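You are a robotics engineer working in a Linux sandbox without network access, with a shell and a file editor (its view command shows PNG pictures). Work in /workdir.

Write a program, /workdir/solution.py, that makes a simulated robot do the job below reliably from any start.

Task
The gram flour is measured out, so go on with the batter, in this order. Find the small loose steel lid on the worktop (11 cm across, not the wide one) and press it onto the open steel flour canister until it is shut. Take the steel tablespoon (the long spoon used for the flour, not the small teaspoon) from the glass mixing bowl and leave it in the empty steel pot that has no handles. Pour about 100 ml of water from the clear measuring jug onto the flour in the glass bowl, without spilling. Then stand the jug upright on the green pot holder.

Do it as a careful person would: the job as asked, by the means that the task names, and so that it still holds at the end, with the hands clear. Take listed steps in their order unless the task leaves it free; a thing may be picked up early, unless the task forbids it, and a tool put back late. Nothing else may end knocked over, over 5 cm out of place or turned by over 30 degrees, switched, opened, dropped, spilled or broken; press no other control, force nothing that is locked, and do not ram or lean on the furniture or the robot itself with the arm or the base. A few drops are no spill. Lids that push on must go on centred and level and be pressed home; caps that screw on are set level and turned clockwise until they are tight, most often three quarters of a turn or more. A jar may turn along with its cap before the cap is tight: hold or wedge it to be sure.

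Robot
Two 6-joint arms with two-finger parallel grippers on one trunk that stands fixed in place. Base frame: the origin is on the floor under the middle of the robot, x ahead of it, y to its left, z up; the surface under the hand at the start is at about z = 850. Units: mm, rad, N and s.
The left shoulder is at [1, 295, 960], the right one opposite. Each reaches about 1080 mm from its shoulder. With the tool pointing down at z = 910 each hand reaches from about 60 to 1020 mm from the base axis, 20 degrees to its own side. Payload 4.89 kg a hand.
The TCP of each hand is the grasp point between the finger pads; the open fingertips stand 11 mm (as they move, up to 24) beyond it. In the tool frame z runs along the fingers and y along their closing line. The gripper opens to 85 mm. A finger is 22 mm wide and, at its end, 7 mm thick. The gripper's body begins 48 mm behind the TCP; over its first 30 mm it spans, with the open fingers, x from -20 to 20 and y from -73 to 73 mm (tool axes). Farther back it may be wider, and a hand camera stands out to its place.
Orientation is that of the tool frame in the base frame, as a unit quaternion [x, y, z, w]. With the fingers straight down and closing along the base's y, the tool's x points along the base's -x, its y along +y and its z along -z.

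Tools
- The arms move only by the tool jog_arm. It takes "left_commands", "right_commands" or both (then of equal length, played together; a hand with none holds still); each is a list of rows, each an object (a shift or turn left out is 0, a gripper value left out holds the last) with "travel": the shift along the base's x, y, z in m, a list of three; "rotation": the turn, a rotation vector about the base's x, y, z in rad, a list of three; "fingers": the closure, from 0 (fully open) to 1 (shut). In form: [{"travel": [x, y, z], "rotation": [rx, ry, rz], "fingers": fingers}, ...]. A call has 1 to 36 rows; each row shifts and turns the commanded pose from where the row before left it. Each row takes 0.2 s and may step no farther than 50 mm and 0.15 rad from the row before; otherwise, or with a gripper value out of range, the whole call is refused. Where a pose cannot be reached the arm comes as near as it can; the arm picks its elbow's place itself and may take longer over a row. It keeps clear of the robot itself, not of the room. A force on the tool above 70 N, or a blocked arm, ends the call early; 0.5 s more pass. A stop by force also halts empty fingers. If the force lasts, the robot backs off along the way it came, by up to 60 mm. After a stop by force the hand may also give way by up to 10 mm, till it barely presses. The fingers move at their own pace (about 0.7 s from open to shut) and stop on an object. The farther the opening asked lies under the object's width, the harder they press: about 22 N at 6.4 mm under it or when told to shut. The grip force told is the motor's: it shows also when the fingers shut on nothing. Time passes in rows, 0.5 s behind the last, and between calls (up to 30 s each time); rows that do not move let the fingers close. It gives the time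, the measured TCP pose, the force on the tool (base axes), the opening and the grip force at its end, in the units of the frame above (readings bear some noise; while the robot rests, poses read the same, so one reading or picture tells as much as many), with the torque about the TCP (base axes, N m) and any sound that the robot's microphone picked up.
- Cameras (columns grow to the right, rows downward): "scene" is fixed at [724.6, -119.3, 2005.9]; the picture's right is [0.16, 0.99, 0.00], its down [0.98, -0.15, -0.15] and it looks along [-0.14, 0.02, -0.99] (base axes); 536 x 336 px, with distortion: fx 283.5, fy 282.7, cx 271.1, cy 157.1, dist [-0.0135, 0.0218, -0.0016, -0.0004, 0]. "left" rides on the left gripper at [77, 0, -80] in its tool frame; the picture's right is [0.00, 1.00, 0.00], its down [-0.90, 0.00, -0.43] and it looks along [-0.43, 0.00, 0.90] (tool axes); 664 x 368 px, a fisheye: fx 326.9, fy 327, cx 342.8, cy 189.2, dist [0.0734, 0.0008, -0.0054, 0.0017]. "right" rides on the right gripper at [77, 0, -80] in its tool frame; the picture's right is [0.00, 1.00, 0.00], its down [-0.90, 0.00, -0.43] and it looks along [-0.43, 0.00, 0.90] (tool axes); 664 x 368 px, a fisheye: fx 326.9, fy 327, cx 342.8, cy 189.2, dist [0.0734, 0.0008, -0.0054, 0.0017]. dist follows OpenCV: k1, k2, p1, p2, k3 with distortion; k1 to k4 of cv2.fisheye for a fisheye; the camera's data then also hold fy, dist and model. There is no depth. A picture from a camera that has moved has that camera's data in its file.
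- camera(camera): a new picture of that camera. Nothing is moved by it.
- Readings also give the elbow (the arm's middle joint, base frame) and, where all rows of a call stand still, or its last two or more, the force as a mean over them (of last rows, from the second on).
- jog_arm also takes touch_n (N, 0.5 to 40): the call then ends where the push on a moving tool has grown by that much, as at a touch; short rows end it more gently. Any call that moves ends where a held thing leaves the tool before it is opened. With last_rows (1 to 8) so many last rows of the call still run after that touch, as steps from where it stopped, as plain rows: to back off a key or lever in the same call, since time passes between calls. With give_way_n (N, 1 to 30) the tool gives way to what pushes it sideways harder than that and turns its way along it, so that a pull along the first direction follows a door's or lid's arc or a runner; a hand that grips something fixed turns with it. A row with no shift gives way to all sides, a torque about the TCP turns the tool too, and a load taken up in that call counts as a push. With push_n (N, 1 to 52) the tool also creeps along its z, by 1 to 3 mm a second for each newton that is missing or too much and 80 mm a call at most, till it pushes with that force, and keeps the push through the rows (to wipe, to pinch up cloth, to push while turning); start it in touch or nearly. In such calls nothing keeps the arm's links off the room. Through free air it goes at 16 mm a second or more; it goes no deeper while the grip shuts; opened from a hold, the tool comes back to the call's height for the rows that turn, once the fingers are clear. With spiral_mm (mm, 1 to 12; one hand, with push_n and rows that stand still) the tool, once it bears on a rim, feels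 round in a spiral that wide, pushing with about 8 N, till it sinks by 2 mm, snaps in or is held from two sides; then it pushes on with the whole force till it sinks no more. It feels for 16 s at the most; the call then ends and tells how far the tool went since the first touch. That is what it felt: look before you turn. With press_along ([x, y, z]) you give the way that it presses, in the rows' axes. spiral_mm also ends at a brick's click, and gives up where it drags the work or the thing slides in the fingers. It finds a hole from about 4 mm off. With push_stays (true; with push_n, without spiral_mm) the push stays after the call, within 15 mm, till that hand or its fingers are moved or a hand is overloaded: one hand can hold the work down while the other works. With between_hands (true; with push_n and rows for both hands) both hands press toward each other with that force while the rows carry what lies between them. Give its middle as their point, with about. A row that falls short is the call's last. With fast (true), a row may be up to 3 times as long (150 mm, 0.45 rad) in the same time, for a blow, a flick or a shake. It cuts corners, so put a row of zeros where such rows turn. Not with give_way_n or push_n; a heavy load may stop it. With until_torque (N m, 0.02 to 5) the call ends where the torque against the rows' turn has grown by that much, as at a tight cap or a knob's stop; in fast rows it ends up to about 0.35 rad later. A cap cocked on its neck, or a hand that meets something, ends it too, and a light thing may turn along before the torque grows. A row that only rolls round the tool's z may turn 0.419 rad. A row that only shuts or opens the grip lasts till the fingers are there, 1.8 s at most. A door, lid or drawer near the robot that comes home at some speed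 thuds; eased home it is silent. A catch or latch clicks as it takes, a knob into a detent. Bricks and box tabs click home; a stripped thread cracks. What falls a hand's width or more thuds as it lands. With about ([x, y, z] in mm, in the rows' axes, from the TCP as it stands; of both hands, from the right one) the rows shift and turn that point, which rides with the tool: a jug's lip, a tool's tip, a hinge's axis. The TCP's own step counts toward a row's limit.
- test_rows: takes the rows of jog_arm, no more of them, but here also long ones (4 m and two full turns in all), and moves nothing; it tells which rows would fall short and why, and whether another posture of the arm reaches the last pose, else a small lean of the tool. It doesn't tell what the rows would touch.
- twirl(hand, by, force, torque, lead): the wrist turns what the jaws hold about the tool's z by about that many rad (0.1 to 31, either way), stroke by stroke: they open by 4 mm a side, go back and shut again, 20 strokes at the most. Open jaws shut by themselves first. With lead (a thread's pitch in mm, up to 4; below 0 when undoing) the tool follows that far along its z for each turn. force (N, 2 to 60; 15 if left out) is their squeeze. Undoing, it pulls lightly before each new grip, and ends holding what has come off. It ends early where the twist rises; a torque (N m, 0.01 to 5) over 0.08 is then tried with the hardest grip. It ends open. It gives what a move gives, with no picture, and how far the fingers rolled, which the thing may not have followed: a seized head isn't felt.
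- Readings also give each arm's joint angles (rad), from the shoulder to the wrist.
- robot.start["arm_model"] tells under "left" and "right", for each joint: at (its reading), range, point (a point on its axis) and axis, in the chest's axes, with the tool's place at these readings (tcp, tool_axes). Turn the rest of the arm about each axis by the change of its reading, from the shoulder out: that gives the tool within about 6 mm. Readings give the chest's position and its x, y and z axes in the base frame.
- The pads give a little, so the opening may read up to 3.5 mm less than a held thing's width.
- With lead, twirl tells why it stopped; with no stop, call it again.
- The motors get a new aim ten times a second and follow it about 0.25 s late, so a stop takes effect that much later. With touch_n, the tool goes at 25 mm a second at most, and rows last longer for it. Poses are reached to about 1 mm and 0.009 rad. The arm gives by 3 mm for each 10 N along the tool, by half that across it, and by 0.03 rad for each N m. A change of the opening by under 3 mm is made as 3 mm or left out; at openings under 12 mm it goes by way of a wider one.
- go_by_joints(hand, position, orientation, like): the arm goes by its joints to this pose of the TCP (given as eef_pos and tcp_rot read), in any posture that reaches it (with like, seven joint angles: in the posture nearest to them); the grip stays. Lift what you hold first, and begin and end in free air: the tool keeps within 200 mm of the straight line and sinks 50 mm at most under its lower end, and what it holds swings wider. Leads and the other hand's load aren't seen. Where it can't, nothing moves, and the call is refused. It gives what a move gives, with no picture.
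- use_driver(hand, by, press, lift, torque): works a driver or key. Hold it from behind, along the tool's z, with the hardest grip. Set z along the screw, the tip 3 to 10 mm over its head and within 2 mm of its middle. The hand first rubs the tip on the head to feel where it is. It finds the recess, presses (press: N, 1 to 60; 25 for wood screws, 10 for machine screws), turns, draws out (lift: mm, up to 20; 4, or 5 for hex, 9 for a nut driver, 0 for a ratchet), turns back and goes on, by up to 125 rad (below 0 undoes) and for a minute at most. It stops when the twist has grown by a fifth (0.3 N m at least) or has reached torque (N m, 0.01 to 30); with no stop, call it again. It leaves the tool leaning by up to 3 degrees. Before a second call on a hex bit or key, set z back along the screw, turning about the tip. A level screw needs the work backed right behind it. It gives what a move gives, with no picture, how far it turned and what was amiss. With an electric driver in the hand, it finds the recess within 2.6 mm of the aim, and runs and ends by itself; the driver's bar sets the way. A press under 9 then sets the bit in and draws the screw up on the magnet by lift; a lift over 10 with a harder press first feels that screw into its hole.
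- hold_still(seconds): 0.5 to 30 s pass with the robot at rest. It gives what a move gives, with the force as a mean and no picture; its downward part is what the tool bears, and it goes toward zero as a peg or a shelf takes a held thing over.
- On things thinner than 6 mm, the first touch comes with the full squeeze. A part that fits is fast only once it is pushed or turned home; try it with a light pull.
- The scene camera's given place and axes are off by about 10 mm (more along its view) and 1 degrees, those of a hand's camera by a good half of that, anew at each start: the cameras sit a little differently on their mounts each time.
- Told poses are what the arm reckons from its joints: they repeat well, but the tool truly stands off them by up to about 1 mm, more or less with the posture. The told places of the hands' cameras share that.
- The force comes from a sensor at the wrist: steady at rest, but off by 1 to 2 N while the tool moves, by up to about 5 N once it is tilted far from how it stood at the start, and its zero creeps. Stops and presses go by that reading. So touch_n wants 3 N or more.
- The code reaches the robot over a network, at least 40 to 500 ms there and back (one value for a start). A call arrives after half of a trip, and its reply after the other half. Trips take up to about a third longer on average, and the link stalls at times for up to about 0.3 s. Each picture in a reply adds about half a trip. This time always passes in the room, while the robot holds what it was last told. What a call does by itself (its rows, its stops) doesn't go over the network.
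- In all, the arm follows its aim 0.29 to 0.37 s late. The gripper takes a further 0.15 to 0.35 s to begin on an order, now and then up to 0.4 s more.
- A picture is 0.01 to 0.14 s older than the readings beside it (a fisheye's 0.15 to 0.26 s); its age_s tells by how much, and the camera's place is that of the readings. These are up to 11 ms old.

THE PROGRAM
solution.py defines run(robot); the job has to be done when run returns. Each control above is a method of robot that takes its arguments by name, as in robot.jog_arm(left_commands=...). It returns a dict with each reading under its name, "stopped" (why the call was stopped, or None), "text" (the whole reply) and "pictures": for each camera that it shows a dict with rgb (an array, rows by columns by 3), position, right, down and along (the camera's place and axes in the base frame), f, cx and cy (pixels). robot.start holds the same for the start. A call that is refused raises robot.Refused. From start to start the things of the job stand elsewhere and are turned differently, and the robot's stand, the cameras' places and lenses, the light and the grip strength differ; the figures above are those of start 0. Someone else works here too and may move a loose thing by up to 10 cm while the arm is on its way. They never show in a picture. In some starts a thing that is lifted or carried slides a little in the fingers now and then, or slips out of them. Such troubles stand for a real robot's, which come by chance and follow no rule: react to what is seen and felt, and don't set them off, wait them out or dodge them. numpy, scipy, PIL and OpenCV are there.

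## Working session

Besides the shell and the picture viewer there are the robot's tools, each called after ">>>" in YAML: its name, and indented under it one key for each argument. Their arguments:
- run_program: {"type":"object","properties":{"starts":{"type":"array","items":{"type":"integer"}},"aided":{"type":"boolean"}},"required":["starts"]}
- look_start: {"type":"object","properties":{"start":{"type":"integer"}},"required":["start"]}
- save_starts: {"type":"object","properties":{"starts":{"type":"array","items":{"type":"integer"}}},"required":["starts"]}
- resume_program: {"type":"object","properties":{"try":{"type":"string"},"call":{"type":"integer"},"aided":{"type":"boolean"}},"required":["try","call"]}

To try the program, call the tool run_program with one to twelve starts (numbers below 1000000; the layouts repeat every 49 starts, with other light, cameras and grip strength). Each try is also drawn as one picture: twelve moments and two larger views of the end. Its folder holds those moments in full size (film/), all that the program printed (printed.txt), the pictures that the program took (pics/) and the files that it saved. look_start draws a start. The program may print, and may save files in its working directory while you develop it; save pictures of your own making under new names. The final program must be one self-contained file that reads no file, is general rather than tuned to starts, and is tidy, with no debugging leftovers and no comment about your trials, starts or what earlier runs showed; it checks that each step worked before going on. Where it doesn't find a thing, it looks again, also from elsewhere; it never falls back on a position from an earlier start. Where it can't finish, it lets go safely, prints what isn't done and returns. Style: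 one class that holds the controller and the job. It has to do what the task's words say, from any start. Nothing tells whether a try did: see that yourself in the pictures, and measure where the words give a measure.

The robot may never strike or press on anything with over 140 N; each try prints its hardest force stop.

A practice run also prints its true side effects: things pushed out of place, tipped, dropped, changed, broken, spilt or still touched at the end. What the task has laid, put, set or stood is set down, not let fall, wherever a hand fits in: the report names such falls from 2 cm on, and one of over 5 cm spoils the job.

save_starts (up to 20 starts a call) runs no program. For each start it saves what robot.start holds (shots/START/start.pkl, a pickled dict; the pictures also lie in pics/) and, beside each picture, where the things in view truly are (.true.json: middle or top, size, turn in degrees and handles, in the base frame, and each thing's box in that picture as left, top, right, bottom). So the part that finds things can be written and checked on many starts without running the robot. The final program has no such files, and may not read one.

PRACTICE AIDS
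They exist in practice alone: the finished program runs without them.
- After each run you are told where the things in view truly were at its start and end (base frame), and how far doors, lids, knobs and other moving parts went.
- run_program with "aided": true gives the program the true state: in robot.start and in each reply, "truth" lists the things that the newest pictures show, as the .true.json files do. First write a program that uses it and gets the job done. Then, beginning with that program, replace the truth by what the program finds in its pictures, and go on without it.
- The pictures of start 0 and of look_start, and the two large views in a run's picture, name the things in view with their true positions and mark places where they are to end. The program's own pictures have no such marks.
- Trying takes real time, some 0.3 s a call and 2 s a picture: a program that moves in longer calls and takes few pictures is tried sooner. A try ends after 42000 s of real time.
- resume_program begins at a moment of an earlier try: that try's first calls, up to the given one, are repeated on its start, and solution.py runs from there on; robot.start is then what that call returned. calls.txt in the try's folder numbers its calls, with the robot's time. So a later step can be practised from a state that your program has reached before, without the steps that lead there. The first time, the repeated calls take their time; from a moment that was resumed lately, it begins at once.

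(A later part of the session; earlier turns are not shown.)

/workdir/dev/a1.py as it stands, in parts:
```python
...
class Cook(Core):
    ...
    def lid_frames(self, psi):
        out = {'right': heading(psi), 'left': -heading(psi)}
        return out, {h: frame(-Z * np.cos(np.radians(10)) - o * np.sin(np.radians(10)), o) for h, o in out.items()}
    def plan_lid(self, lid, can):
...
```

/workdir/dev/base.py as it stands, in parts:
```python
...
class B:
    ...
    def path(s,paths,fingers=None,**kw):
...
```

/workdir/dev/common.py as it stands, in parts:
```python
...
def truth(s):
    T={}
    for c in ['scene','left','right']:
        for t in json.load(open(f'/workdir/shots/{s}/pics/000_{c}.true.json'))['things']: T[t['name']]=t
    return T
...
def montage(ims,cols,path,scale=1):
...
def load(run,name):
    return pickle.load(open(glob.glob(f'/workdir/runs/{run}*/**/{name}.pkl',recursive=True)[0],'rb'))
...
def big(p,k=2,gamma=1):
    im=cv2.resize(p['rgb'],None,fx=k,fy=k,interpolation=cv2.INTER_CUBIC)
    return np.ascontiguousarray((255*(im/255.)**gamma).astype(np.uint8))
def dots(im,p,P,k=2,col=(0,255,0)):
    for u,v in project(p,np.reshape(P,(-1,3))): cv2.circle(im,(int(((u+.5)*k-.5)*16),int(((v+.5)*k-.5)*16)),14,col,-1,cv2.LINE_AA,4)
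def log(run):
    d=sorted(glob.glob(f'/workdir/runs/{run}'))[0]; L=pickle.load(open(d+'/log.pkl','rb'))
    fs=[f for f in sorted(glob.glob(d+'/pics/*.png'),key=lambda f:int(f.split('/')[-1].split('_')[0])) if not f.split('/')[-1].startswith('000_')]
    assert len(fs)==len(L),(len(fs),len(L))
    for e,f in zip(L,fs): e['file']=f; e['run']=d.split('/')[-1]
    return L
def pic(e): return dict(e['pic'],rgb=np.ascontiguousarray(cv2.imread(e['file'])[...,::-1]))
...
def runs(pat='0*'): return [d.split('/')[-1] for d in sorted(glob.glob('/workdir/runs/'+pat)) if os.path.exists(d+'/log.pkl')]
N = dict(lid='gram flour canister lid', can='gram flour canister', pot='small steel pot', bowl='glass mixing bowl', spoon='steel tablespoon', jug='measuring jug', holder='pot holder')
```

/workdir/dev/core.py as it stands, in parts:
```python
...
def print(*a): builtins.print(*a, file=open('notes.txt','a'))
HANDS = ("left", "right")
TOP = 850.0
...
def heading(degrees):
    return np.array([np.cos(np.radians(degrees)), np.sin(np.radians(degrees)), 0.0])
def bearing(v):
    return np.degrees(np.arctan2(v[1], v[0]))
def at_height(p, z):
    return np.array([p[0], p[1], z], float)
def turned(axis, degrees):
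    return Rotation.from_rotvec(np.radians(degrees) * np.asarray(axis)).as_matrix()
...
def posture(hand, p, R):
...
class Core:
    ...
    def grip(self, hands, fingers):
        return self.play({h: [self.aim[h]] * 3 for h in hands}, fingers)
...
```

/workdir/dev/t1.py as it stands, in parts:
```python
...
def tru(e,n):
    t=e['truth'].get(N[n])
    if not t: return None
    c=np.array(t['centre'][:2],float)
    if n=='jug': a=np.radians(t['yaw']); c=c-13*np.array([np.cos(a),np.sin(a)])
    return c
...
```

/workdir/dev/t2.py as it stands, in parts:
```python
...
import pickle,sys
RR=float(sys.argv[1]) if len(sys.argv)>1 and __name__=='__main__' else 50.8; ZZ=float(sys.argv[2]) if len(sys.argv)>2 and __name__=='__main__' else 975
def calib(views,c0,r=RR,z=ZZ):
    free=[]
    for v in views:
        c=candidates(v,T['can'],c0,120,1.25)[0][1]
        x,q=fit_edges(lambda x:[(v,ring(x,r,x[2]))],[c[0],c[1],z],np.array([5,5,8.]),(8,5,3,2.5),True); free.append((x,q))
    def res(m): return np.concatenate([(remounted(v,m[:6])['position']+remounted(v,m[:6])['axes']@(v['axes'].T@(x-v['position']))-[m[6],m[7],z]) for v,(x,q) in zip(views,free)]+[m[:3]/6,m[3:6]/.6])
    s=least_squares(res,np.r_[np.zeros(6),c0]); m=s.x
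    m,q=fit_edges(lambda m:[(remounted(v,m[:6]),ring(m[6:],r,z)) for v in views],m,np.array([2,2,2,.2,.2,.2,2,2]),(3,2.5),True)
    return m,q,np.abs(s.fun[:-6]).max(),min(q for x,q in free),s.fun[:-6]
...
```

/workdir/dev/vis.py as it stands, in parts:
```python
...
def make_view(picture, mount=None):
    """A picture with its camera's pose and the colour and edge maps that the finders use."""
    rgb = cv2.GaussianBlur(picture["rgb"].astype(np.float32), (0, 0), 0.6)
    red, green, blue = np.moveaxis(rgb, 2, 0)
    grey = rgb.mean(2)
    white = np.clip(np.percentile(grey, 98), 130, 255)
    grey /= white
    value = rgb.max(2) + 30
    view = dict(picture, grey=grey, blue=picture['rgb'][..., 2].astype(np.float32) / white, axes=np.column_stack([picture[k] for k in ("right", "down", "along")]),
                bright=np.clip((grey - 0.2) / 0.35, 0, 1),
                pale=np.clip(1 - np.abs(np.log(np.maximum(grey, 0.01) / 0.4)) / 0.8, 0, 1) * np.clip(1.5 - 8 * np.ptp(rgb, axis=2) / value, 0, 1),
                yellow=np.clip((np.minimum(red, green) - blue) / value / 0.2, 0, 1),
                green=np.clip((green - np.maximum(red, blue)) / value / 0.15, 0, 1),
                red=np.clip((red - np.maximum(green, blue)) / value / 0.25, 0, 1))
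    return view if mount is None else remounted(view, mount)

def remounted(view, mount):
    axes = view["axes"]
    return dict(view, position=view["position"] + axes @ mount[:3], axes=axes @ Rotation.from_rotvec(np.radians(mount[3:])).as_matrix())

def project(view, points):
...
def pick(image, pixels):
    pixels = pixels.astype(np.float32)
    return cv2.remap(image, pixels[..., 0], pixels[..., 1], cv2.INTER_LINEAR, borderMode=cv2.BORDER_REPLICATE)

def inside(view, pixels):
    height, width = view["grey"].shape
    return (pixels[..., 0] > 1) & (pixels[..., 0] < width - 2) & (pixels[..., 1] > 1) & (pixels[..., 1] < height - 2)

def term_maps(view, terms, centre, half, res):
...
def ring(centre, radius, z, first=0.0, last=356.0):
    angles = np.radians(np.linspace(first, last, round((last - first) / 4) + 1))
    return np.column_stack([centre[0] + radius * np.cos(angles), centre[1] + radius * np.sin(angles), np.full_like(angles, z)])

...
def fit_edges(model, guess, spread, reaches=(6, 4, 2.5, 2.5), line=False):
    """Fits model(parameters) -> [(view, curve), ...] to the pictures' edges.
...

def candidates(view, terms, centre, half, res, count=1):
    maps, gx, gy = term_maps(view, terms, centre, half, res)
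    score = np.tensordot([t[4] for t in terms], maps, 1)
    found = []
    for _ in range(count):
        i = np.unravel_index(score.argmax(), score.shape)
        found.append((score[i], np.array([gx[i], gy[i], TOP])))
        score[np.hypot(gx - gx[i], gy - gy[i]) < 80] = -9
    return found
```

```bash
cd /workdir/dev
cat > /tmp/a.py <<'E'
import sys; sys.path.insert(0,'/workdir/dev')
from common import *
from vis import *
from t1 import tru
M=pickle.load(open('/workdir/dev/mounts.pkl','rb'))
g=np.arange(-112,90,.5); h=np.arange(-70,70,.5); U,W=np.meshgrid(g,h); U2,V2=np.meshgrid(g,np.arange(160,-10,-.5))
acc={}; n=0
for r in runs():
    for e in log(r):
        if e['tag'] in('jug','jug2'):
            v=make_view(pic(e),M[r,'right']); c=at_height(tru(e,'jug'),850); u=-heading(e['truth'][N['jug']]['yaw']); w=np.cross(Z,u)
            gx,gy=np.gradient(v['grey']); m=np.hypot(gx,gy); m=m/(m+.02); n+=1
            for k,P in dict(a=c+U[...,None]*u+W[...,None]*w+145*Z,b=c+U[...,None]*u+W[...,None]*w+136*Z,c=c+U[...,None]*u+W[...,None]*w+3*Z,d=c+U2[...,None]*u+V2[...,None]*Z+10*w,e=c+U2[...,None]*u+V2[...,None]*Z-10*w).items():
                px=project(v,P); acc[k]=acc.get(k,0)+pick(m,px)
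            acc['f']=acc.get('f',0)+pick(v['grey'],project(v,c+U[...,None]*u+W[...,None]*w+136*Z))*1.5
ims=[]
for k in 'abfcde':
    im=np.dstack([np.clip((acc[k]/n-.1)*450,0,255).astype(np.uint8)]*3)
    for x in range(-100,90,20):
        for y in range(0,im.shape[0],20): im[y,int((x+112)*2)]=(255,0,0)
    ims.append(im)
montage(ims,3,'/workdir/viz/a.png',1.15)
E
python3 /tmp/a.py
```

```text
(no output)
```

View /workdir/viz/a.png

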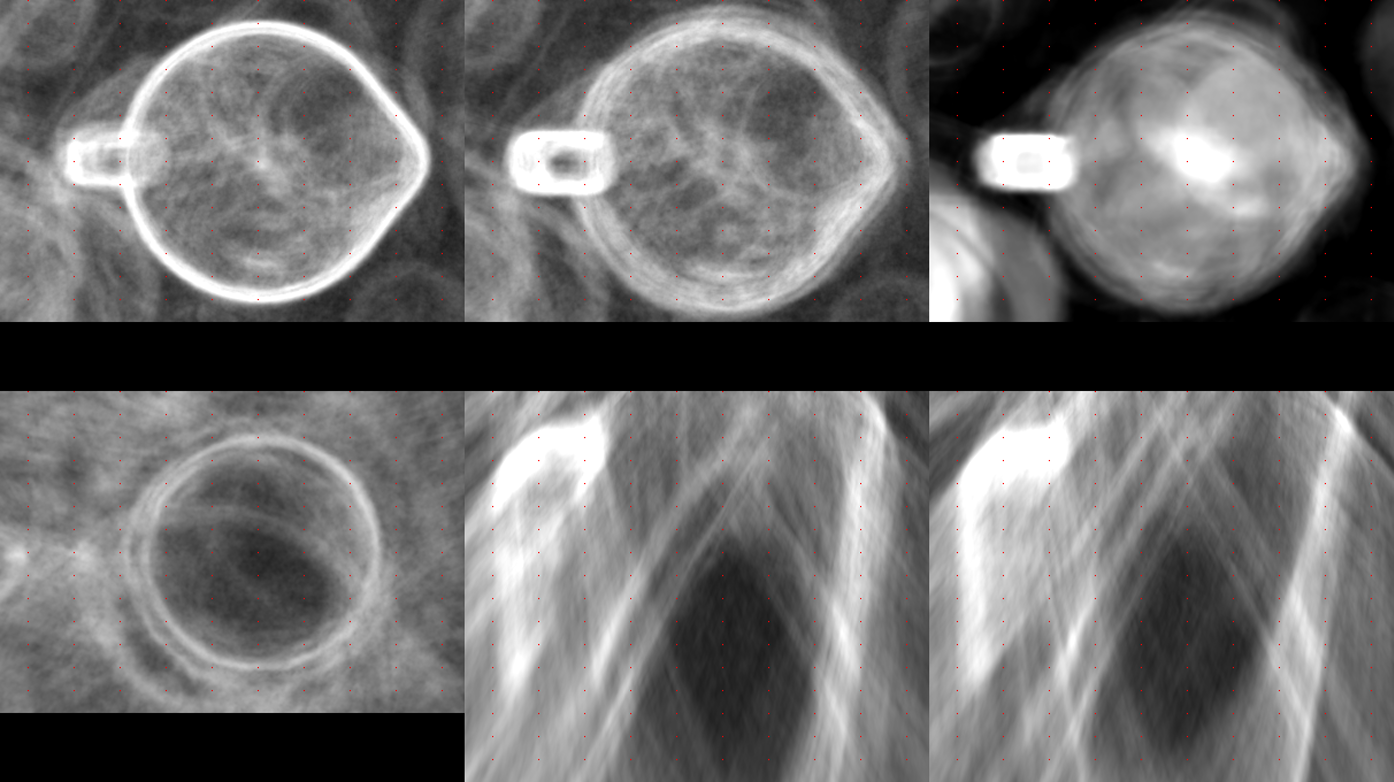

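```bash
cd /workdir/dev; python3 - <<'E'
s=open('vis.py').read()
s=s.replace('''    value = rgb.max(2) + 30
''','''    value = rgb.max(2) + 30
    dv, du = np.gradient(grey)
    gain = 1 / (du * du + dv * dv + 0.008 ** 2)
    grain = cv2.GaussianBlur(np.dstack([(du * du - dv * dv) * gain, 2 * du * dv * gain]), (0, 0), 1.2)
''').replace("dict(picture, grey=grey,","dict(picture, grey=grey, grain=grain,")
a=s.index('def candidates')
s=s[:a]+'''def candidates(views, terms, centre, half, res, count=1):
    score = 0
    for view in views:
        maps, gx, gy = term_maps(view, terms, centre, half, res)
        score = score + np.tensordot([t[4] for t in terms], maps, 1) / len(views)
    found = []
    for _ in range(count):
        i = np.unravel_index(score.argmax(), score.shape)
        found.append((score[i], np.array([gx[i], gy[i], TOP])))
        score[np.hypot(gx - gx[i], gy - gy[i]) < 60] = -9
    return found

def alignment(view, curves):
    """How well the picture's edges run along each of these curves, from -1 to 1."""
    pixels = project(view, curves)
    tangent = np.gradient(pixels, axis=-2)
    angle = 2 * np.arctan2(tangent[..., 1], tangent[..., 0])
    grain = pick(view["grain"], pixels)
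    return -((grain[..., 0] * np.cos(angle) + grain[..., 1] * np.sin(angle)) * inside(view, pixels)).mean(-1)

def jug_rim(first=-180.0, last=176.0, G=(59.3,14,17)):
    angles = np.linspace(first, last, round((last - first) / 4) + 1)
    radius = G[0] + G[1] * np.exp(-(angles / G[2]) ** 2)
    return np.column_stack([radius * np.cos(np.radians(angles)), radius * np.sin(np.radians(angles)), np.full_like(angles, 145.0)])
'''
open('vis.py','w').write(s)
E
sed -i "s/candidates(v,/candidates([v],/" t2.py
cat > t4.py <<'E'
from common import *
from vis import *
from t1 import tru
M=pickle.load(open('mounts.pkl','rb'))
D=[]
for r in runs():
    L=log(r)
    for tag in ('jug','jug2'):
        es=[e for e in L if e['tag']==tag]; D.append((r[4:]+tag,[make_view(pic(e),M[r,'right']) for e in es],at_height(tru(es[-1],'jug'),850),es[-1]['truth'][N['jug']]['yaw']+180))
def put(P,c,yaw): return at_height(c,850)+P@turned(Z,yaw).T
def sides(w,z,a=-86,b=-62): return [np.linspace([a,s*w,z],[b,s*w,z],8) for s in(-1,1)]
if __name__=='__main__':
  F=[]
  for n,vs,c,yaw in D:
    x,q=fit_edges(lambda x:[(v,put(jug_rim(G=x[3:6])+x[6]*Z,x,x[2])) for v in vs],np.r_[c[:2],yaw,59.3,14,17,0],[3,3,5,1,2,3,2],(4,2.5,2.5))
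    y,q2=fit_edges(lambda y:[(v,put(k,x,x[2])) for v in vs for k in sides(y[0],y[1])],[11.5,134],[1,3],(4,2.5))
    b,q3=fit_edges(lambda y:[(v,ring(x,y[0],850+y[1])) for v in vs],[50,1],[2,3],(4,2.5))
    F.append(np.r_[x[:2]-c[:2],x[2]-yaw,x[3:],q,y,q2,b,q3])
  F=np.array(F); print(np.median(F,0)); print(F.std(0)); print(F[:,7].min())
  yaws=np.arange(0,360,4.); ims=[]
  out=[]
  for n,vs,c,yaw in D:
    sp=np.array([put(jug_rim(-32,32),c,y) for y in yaws]); ci=np.array([put(jug_rim(-16,16,(59.3,0,17)),c,y) for y in yaws])
    s=np.mean([[alignment(v,sp)-alignment(v,ci), np.mean([alignment(v,np.array([put(k,c,y) for y in yaws])) for k in sides(11.5,134)],0),
        pick(v['grey'],project(v,np.array([put(np.r_[sides(5,134)[0],sides(5,134)[1]],c,y) for y in yaws]))).mean(1).clip(0,.5)] for v in vs],0)
    d=np.abs((yaws-yaw+180)%360-180); row=[]
    for t in (s[0],s[1],s[2],s[0]+s[1],s[0]+s[1]+s[2]): row.append(t[d<7].max()-t[d>20].max())
    out.append(row)
  print(np.min(out,0),np.mean(out,0))
  for n,vs,c,yaw in D[1::2]:
    lv=np.arange(10,90,.25); v=vs[1]; s=bearing(v['position']-c)
    for v in vs[:2]:
        s=bearing(v['position']-c); P=np.array([ring(c,46+.085*l,850+l,s,s+356) for l in lv]); im=pick(v['grey'],project(v,P))[::-1]
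        ims.append(cv2.resize((np.clip(im*1.6,0,1)*255).astype(np.uint8),None,fx=1.5,fy=.7))
  montage(ims[:20],10,'/workdir/viz/a.png')
E
time python3 t4.py 2>&1 | tail
```

```text
[ -0.   -0.3  -0.2  59.2  11.6  17.5   0.9   0.9  11.8 135.5   0.8  50.2   8.8   0.5]
[1.3 1.6 0.8 0.3 0.3 0.7 0.6 0.  0.4 1.8 0.1 0.3 2.5 0.1]
0.7741867899894714
[-0.3  0.2  0.1 -0.1  0.2] [0.3 0.4 0.2 0.8 1.1]
real	0m6.265s
user	0m6.069s
sys	0m0.396s
```

View /workdir/viz/a.png

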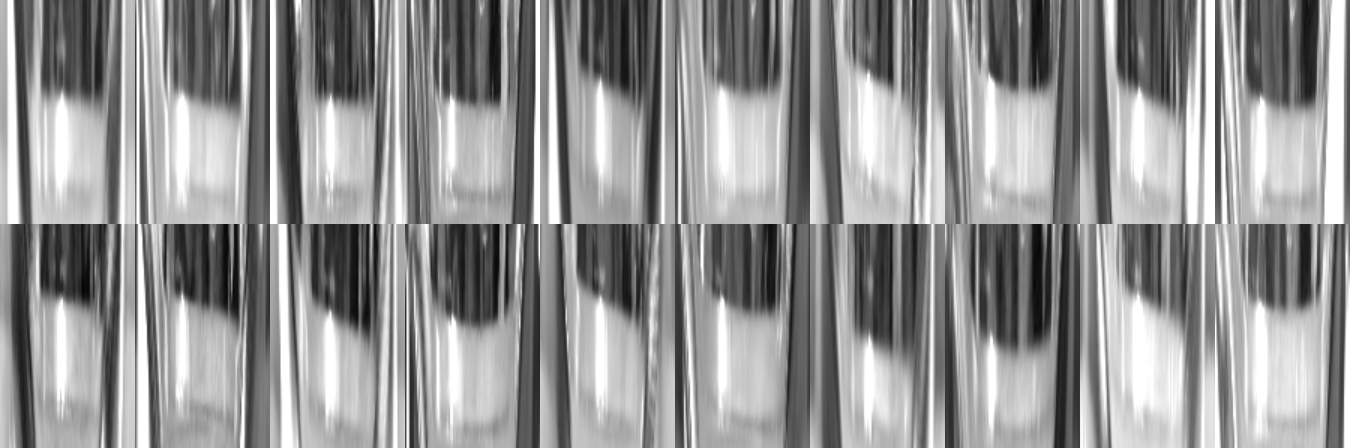

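```bash
cd /workdir/dev
cat > /tmp/a.py <<'E'
import sys; sys.path.insert(0,'/workdir/dev')
from t4 import *
acc=0; lv=np.arange(0,145,.25); an=np.arange(50,130,.25); F=[]
for n,vs,c,yaw in D:
    x,q=fit_edges(lambda x:[(v,put(jug_rim(G=(59.2,11.6,17.5))+.5*Z,x,x[2])) for v in vs],np.r_[c[:2],yaw],[3,3,5],(4,2.5,2.5))
    if n.endswith('2'):
        A=np.radians(an+x[2]); r=(49.5+lv*10.5/145)[:,None]
        P=np.stack([x[0]+r*np.cos(A),x[1]+r*np.sin(A),850+lv[:,None]+0*A],-1)
        acc=acc+pick(vs[0]['red'],project(vs[0],P))+pick(vs[1]['red'],project(vs[1],P))
    ls=np.arange(25,80,.5); sc=np.mean([alignment(v,np.array([ring(x,46+.085*l,850+l) for l in ls])) for v in vs],0); l=ls[sc.argmax()]
    y,q=fit_edges(lambda y:[(v,ring(y,y[2],850+y[3])) for v in vs],[x[0],x[1],46+.085*l,l],[2,2,3,4],(4,2.5,2.5))
    F.append(np.r_[y[:2]-x[:2],y[2:],q,sc.max()])
F=np.array(F); print(np.round(F[np.argsort(F[:,3])][::2],1).T); print(np.polyfit(F[:,3],F[:,2],1))
im=(np.clip(acc/acc.max()*1.3,0,1)*255).astype(np.uint8)[::-1]; im=np.dstack([im]*3)
for l in range(0,145,10): im[len(lv)-1-l*4,:12]=(255,0,0); cv2.putText(im,str(l),(14,len(lv)+3-l*4),0,.35,(0,255,0))
montage([im],1,'/workdir/viz/a.png')
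E
python3 /tmp/a.py
```

```text
[[ 0.1  0.4  0.5 -0.8 -0.3 -0.1 -0.2 -0.4 -0.1 -0.4 -0.5  0.1  0.   0.   0.1]
 [-0.1 -1.2 -1.1 -0.8 -0.8  0.1 -0.3 -0.4 -0.3 -0.5 -0.5 -0.  -0.4 -0.1 -0.7]
 [51.6 52.  51.5 51.5 51.1 51.1 52.  50.6 51.9 52.6 52.2 52.1 51.7 52.5 51.5]
 [45.7 46.9 48.1 48.6 49.2 52.  52.7 53.  54.6 56.2 58.1 58.9 59.4 59.7 63.7]
 [ 0.7  0.7  0.7  0.7  0.7  0.7  0.7  0.7  0.8  0.8  0.7  0.8  0.7  0.7  0.7]
 [ 0.5  0.5  0.5  0.6  0.6  0.6  0.6  0.6  0.6  0.6  0.6  0.5  0.6  0.6  0.5]]
[ 0. 50.]
```

View /workdir/viz/a.png

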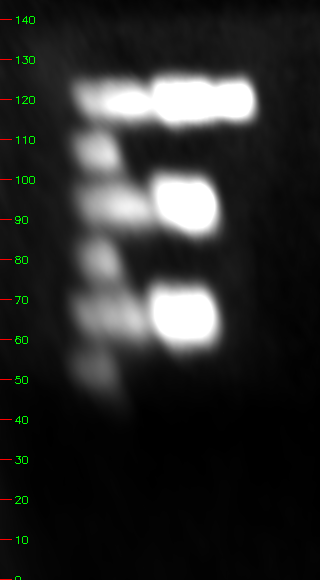

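```bash
cd /workdir/dev
cat > /tmp/a.py <<'E'
import sys; sys.path.insert(0,'/workdir/dev')
from t4 import *
def V(l): return np.pi*((47.8+.073*l)**3-(47.8+.073*3.1)**3)/(3*.073)/1000
def kept(th,lip=70):
    u,w,v=np.meshgrid(np.arange(-60,60,1.)+.5,np.arange(-60,60,1.)+.5,np.arange(3.1,145,1.)+.5); m=np.hypot(u,w)<47.8+.073*v; t=np.radians(th)
    return (m&((v-145)*np.cos(t)-(u-lip)*np.sin(t)<0)).sum()/1000
for lip in (58,64,70): print(lip,[(t,round(kept(t,lip))) for t in (48,52,56,60,61,64,68)])
for r in runs():
    L=log(r); es=[e for e in L if e['tag']=='level']; out=[]; off=None
    n,vs,c,yaw=[d for d in D if d[0]==r[4:]+'jug2'][0]
    ls=np.arange(15,80,.5); sc=np.mean([alignment(v,np.array([ring(c,47.8+.073*l,850+l) for l in ls])) for v in vs],0); l=ls[sc.argmax()]
    y,q=fit_edges(lambda y:[(v,ring(y,47.8+.073*y[2],850+y[2])) for v in vs],[c[0],c[1],l],[2,2,4],(4,2.5,2.5)); l0=y[2]
    for e in es:
        v=make_view(pic(e),M[r,'right']); c=tru(e,'jug'); z=e['truth'][N['jug']]['centre'][2]-72.5
        if off is None:
            y,q=fit_edges(lambda y:[(v,ring(y,47.8+.073*l0,z+l0))],c,[3,3],(8,5,3,2.5)); off=y-c; c0=c; z0=z; out.append('%.0f(q%.1f)'%(V(l0),q)); continue
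        if np.abs(c-c0).max()>1.5 or abs(z-z0)>1.5: out.append('slid'); continue
        sc=alignment(v,np.array([ring(c0+off,47.8+.073*l,z0+l) for l in ls])); l=ls[sc.argmax()]
        y,q=fit_edges(lambda y:[(v,ring(c0+off,47.8+.073*y[0],z0+y[0]))],[l],[3],(3,2.5)); out.append('%.0f(q%.1f)'%(V(y[0]),q))
    tilts=[e['truth'][N['jug']]['tilt'] for e in L if e['tag'] in('tilt58','tilt62','tilt63')]
    print(r[4:],out,tilts)
E
python3 /tmp/a.py
```

```text
58 [(48, 652), (52, 571), (56, 479), (60, 388), (61, 366), (64, 302), (68, 224)]
64 [(48, 592), (52, 503), (56, 408), (60, 317), (61, 296), (64, 235), (68, 161)]
70 [(48, 532), (52, 437), (56, 342), (60, 254), (61, 233), (64, 177), (68, 110)]
start0 ['372(q0.6)', '316(q0.5)'] [60]
start1 ['392(q0.4)', '138(q0.5)'] [60]
start2 ['437(q0.5)', 'slid'] [60]
start11 ['451(q0.6)', 'slid', 'slid'] [56, 61]
start12 ['396(q0.5)', '393(q0.4)', 'slid'] [56, 61]
start14 ['446(q0.3)', 'slid', 'slid'] [56, 63]
start15 ['433(q0.5)', '416(q0.5)', 'slid'] [56, 61]
start16 ['460(q0.6)', '414(q0.5)', '311(q0.5)'] [56, 61]
start17 ['342(q0.6)', 'slid', 'slid'] [56, 61]
start18 ['463(q0.7)', '418(q0.5)', 'slid'] [56, 61]
start5 ['369(q0.5)', '380(q0.4)', '300(q0.4)'] [56, 61]
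start6 ['359(q0.5)', '353(q0.5)', '310(q0.5)'] [56, 61]
start7 ['413(q0.4)', '392(q0.5)', '305(q0.4)'] [56, 61]
start8 ['354(q0.5)', '356(q0.4)', 'slid'] [56, 61]
start9 ['358(q0.5)', '357(q0.4)', 'slid'] [56, 61]
```

```bash
cd /workdir/dev
cat > t5.py <<'E'
from common import *
from vis import *
from t1 import tru
M=pickle.load(open('mounts.pkl','rb'))
def outline(G):
    a=np.radians(np.arange(-90,91,22.5)); tip=np.column_stack([-G[0]+G[0]*np.cos(a),G[0]*np.sin(a)])
    s=np.linspace(G[0]+3,42,10); w=G[0]-G[1]*(s-G[0])
    P=np.r_[np.column_stack([-s,-w])[::-1],tip,np.column_stack([-s,w])]; return np.column_stack([P,0*P[:,0]])
def place(P,x): return x[:3]+P@(turned(Z,x[3])@turned(Y,-x[4])).T
if __name__=='__main__':
  F=[]; B=[]; P=[]; ims=[]
  for r in runs():
    L=log(r); es=[e for e in L if e['tag'] in('spoon','spoonhover')]; vs=[make_view(pic(e),M[r,'right']) for e in es]; c=at_height(tru(es[0],'bowl'),0)
    x,q=fit_edges(lambda x:[(v,place(outline(x[5:]),x)) for v in vs],np.r_[c+[-108,-75,958],-152,30,8.6,.03],[5,5,5,5,8,1,.03],(10,6,4,2.5,2.5)); F.append(np.r_[x[:3]-c,x[3:],q])
    y,q=fit_edges(lambda y:[(v,ring(y,y[2],y[3])) for v in vs[:2]],[c[0],c[1],91,930],[3,3,2,2],(4,2.5,2.5)); B.append(np.r_[y[:2]-c[:2],y[2:],q])
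    e=[e for e in L if e['tag']=='pot'][0]; v=make_view(pic(e),M[r,'right']); c=tru(e,'pot')
    y,q=fit_edges(lambda y:[(v,ring(y,y[2],938)),(v,ring(y,y[3],938))],[c[0],c[1],79,69],[3,3,2,2],(4,2.5,2.5)); P.append(np.r_[y[:2]-c[:2],y[2:],q])
    if r[-2:] in('t9','t6','11'):
        for v in vs:
            im=big(v,2,.8); dots(im,v,place(outline(x[5:]),x)); u,w=(project(v,x[:3])*2).astype(int); ims.append(cv2.resize(im[max(0,w-100):w+160,u-130:u+130],None,fx=.8,fy=.8))
        for e in L:
            if e['tag'] in('spoongrip','spoonover','spoondown'): ims.append(cv2.resize(big(pic(e),1,.7)[108:,215:475],None,fx=.8,fy=.8))
  for A in (F,B,P): print(np.median(A,0),np.std(A,0),np.min(A,0)[-1])
  montage(ims,6,'/workdir/viz/a.png')
E
python3 t5.py
```

```text
[-107.6  -71.9  960.1 -153.6   26.4    9.2    0.     0.7] [0.8 1.1 0.7 1.2 1.2 0.5 0.  0.1] 0.5719382166862488
[ -0.3  -1.1  91.  930.6   0.8] [0.9 1.2 0.3 0.6 0. ] 0.7019428014755249
[ 0.  -1.2 77.8 66.8  1. ] [0.7 1.  0.1 0.1 0. ] 0.9656265377998352
```

View /workdir/viz/a.png

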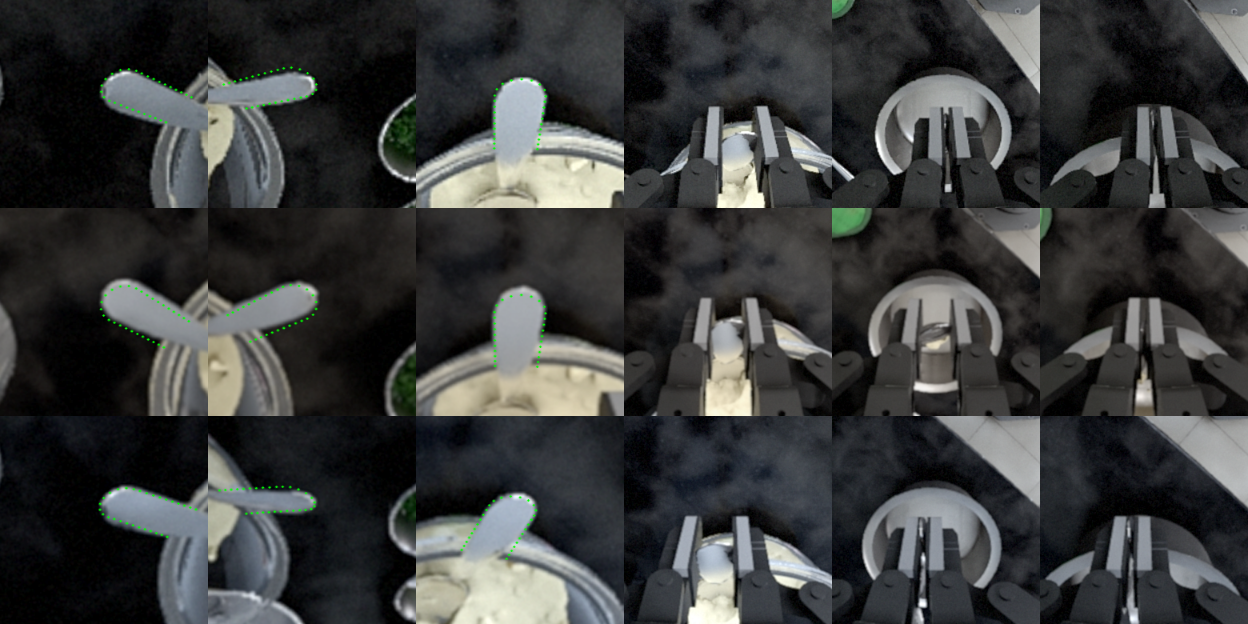

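```bash
cd /workdir/dev
cat > /tmp/a.py <<'E'
import sys; sys.path.insert(0,'/workdir/dev')
from common import *
exec(open('/workdir/dev/core.py').read()+open('/workdir/dev/a1.py').read()); import builtins; print=builtins.print
balls = np.array([(0, s * y, z, r) for s in (-1, 1) for y, z, r in ((50, -45, 20), (50, -70, 20), (32, 0, 14))] + [(0, 0, -100, 43), (77, 0, -88, 30), (45, 0, -100, 28)])
c=Cook.__new__(Cook)
def parts(lid,can,psi):
    out,R=c.lid_frames(psi); cl=[];st=[];ro=[]
    for h in HANDS:
        for e in (61,75):
            P = at_height(lid, 875) + out[h] * e + balls[:, :3] @ R[h].T; cl.append(np.hypot(*(P - can)[:, :2].T) - 52 - balls[:, 3])
        s,r=np.array([posture(h, at_height(k, z) + out[h] * 61, R[h])[:2] for k, z in ((lid, 875), (lid, 1100), (can, 1100))]).T; st.append(s.max()); ro.append(max(np.abs(r).max(),np.ptp(r)))
    cl=np.array(cl); return cl.min(),np.unravel_index(cl.argmin(),cl.shape),max(st),ro
for s in range(49):
    T=truth(s)
    if N['can'] not in T: continue
    lid=(np.array(T[N['bowl']]['centre'])+[490-952,391,0])*[1,1,0]; can=np.array(T[N['can']]['centre'])*[1,1,0.]
    psi=c.plan_lid(lid,can); p=parts(lid,can,psi)
    if p[0]<22: print(s,'d%.0f b%.0f psi'%(np.linalg.norm(can-lid),bearing(can-lid)),psi,'cl%.0f'%p[0],[int(i) for i in p[1]],'D%.0f'%p[2],np.round(p[3],2))
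L=log('020_start11')
for e in L[12:22]: print(e['tag'],e['cam'],e['read']['time_s'],e['truth'][N['can']]['centre'],e['truth'][N['lid']]['centre'],e['read']['right_force'])
E
python3 /tmp/a.py
```

```text
0 d144 b-111 psi -40 cl17 [2, 3] D785 [0.8 1.8]
1 d186 b-120 psi -85 cl14 [3, 4] D787 [1.9 0.9]
3 d170 b-115 psi -60 cl18 [3, 4] D785 [1.4 1.4]
6 d139 b-97 psi -160 cl2 [2, 0] D736 [2.9 0.7]
8 d161 b-118 psi -70 cl1 [3, 4] D798 [1.5 1.3]
9 d149 b-89 psi -155 cl15 [2, 0] D769 [2.8 0.5]
10 d144 b-87 psi -155 cl13 [2, 0] D748 [2.8 0.5]
11 d140 b-108 psi -160 cl-12 [3, 1] D794 [3.  0.6]
13 d143 b-82 psi -150 cl12 [2, 0] D725 [2.8 0.5]
14 d201 b-115 psi -85 cl19 [3, 7] D777 [1.8 1. ]
15 d146 b-88 psi -155 cl13 [2, 0] D769 [2.8 0.5]
16 d173 b-122 psi -75 cl11 [3, 4] D790 [1.6 1.2]
20 d166 b-98 psi -45 cl11 [3, 4] D784 [1.1 1.7]
24 d141 b-92 psi -155 cl3 [2, 0] D730 [2.9 0.6]
29 d147 b-83 psi -150 cl14 [2, 0] D783 [2.9 0.4]
30 d158 b-117 psi -70 cl-4 [3, 4] D806 [1.7 1.2]
31 d135 b-160 psi -85 cl16 [2, 3] D787 [1.9 0.8]
33 d188 b-92 psi -135 cl21 [3, 1] D753 [2.7 0.2]
36 d185 b-125 psi -95 cl10 [3, 7] D803 [2.  0.7]
37 d161 b-99 psi -155 cl12 [3, 1] D748 [2.8 0.5]
42 d165 b-117 psi -70 cl3 [3, 4] D798 [1.5 1.3]
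46 d221 b-99 psi -125 cl20 [3, 7] D791 [2.5 0.3]
47 d134 b-108 psi -45 cl-2 [2, 3] D806 [0.9 1.8]
48 d156 b-91 psi -25 cl21 [2, 3] D783 [0.5 2.1]
lid left 70.3 [447.0, 227.0, 912.0] [490.0, 360.0, 859.0] [0.2, 0.8, -0.5]
lidhover left 78.5 [447.0, 227.0, 912.0] [490.0, 360.0, 859.0] [-0.6, -0.4, 0.3]
lidhover right 78.5 [447.0, 227.0, 912.0] [490.0, 360.0, 859.0] [-0.6, -0.4, 0.3]
lidlow left 83.6 [450.0, 219.0, 912.0] [490.0, 360.0, 859.0] [-1.0, 0.5, 0.2]
lidheld left 103.8 [452.0, 218.0, 912.0] [485.0, 358.0, 867.0] [-11.1, -5.5, -0.4]
lidheld right 103.8 [452.0, 218.0, 912.0] [485.0, 358.0, 867.0] [-11.1, -5.5, -0.4]
lidhigh left 112.7 [452.0, 218.0, 912.0] [452.0, 219.0, 1083.0] [-13.3, -7.0, 0.1]
lidhigh right 112.7 [452.0, 218.0, 912.0] [452.0, 219.0, 1083.0] [-13.3, -7.0, 0.1]
lidup left 121.0 [452.0, 218.0, 912.0] [456.0, 220.0, 991.0] [-15.6, -8.1, 1.4]
lidup right 121.0 [452.0, 218.0, 912.0] [456.0, 220.0, 991.0] [-15.6, -8.1, 1.4]
```

```bash
cd /workdir; ls; ls dev runs
```

```text
dev
pics
runs
shots
solution.py
start0
viz
dev:
a1.py
base.py
common.py
core.py
e1.py
e2.py
e3.py
e4.py
e5.py
e6.py
e7.py
e8.py
e9.py
kin.py
mounts.pkl
o1.py
psi.py
reach.py
reach2.py
t1.py
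t2.py
t3.py
t4.py
t5.py
tab.py
vis.py

runs:
004_start3
005_start3
006_start3
007_start3
008_start3
009_start3
010_start10
011_start3
012_start3
013_start3
014_start10
014_start3
015_start10
015_start3
016_start10
016_start3
017_start10
017_start3
017_start4
018_start10
018_start13
018_start3
019_start0
019_start1
019_start2
020_start11
020_start12
020_start14
020_start15
020_start16
020_start17
020_start18
020_start5
020_start6
020_start7
020_start8
020_start9
```

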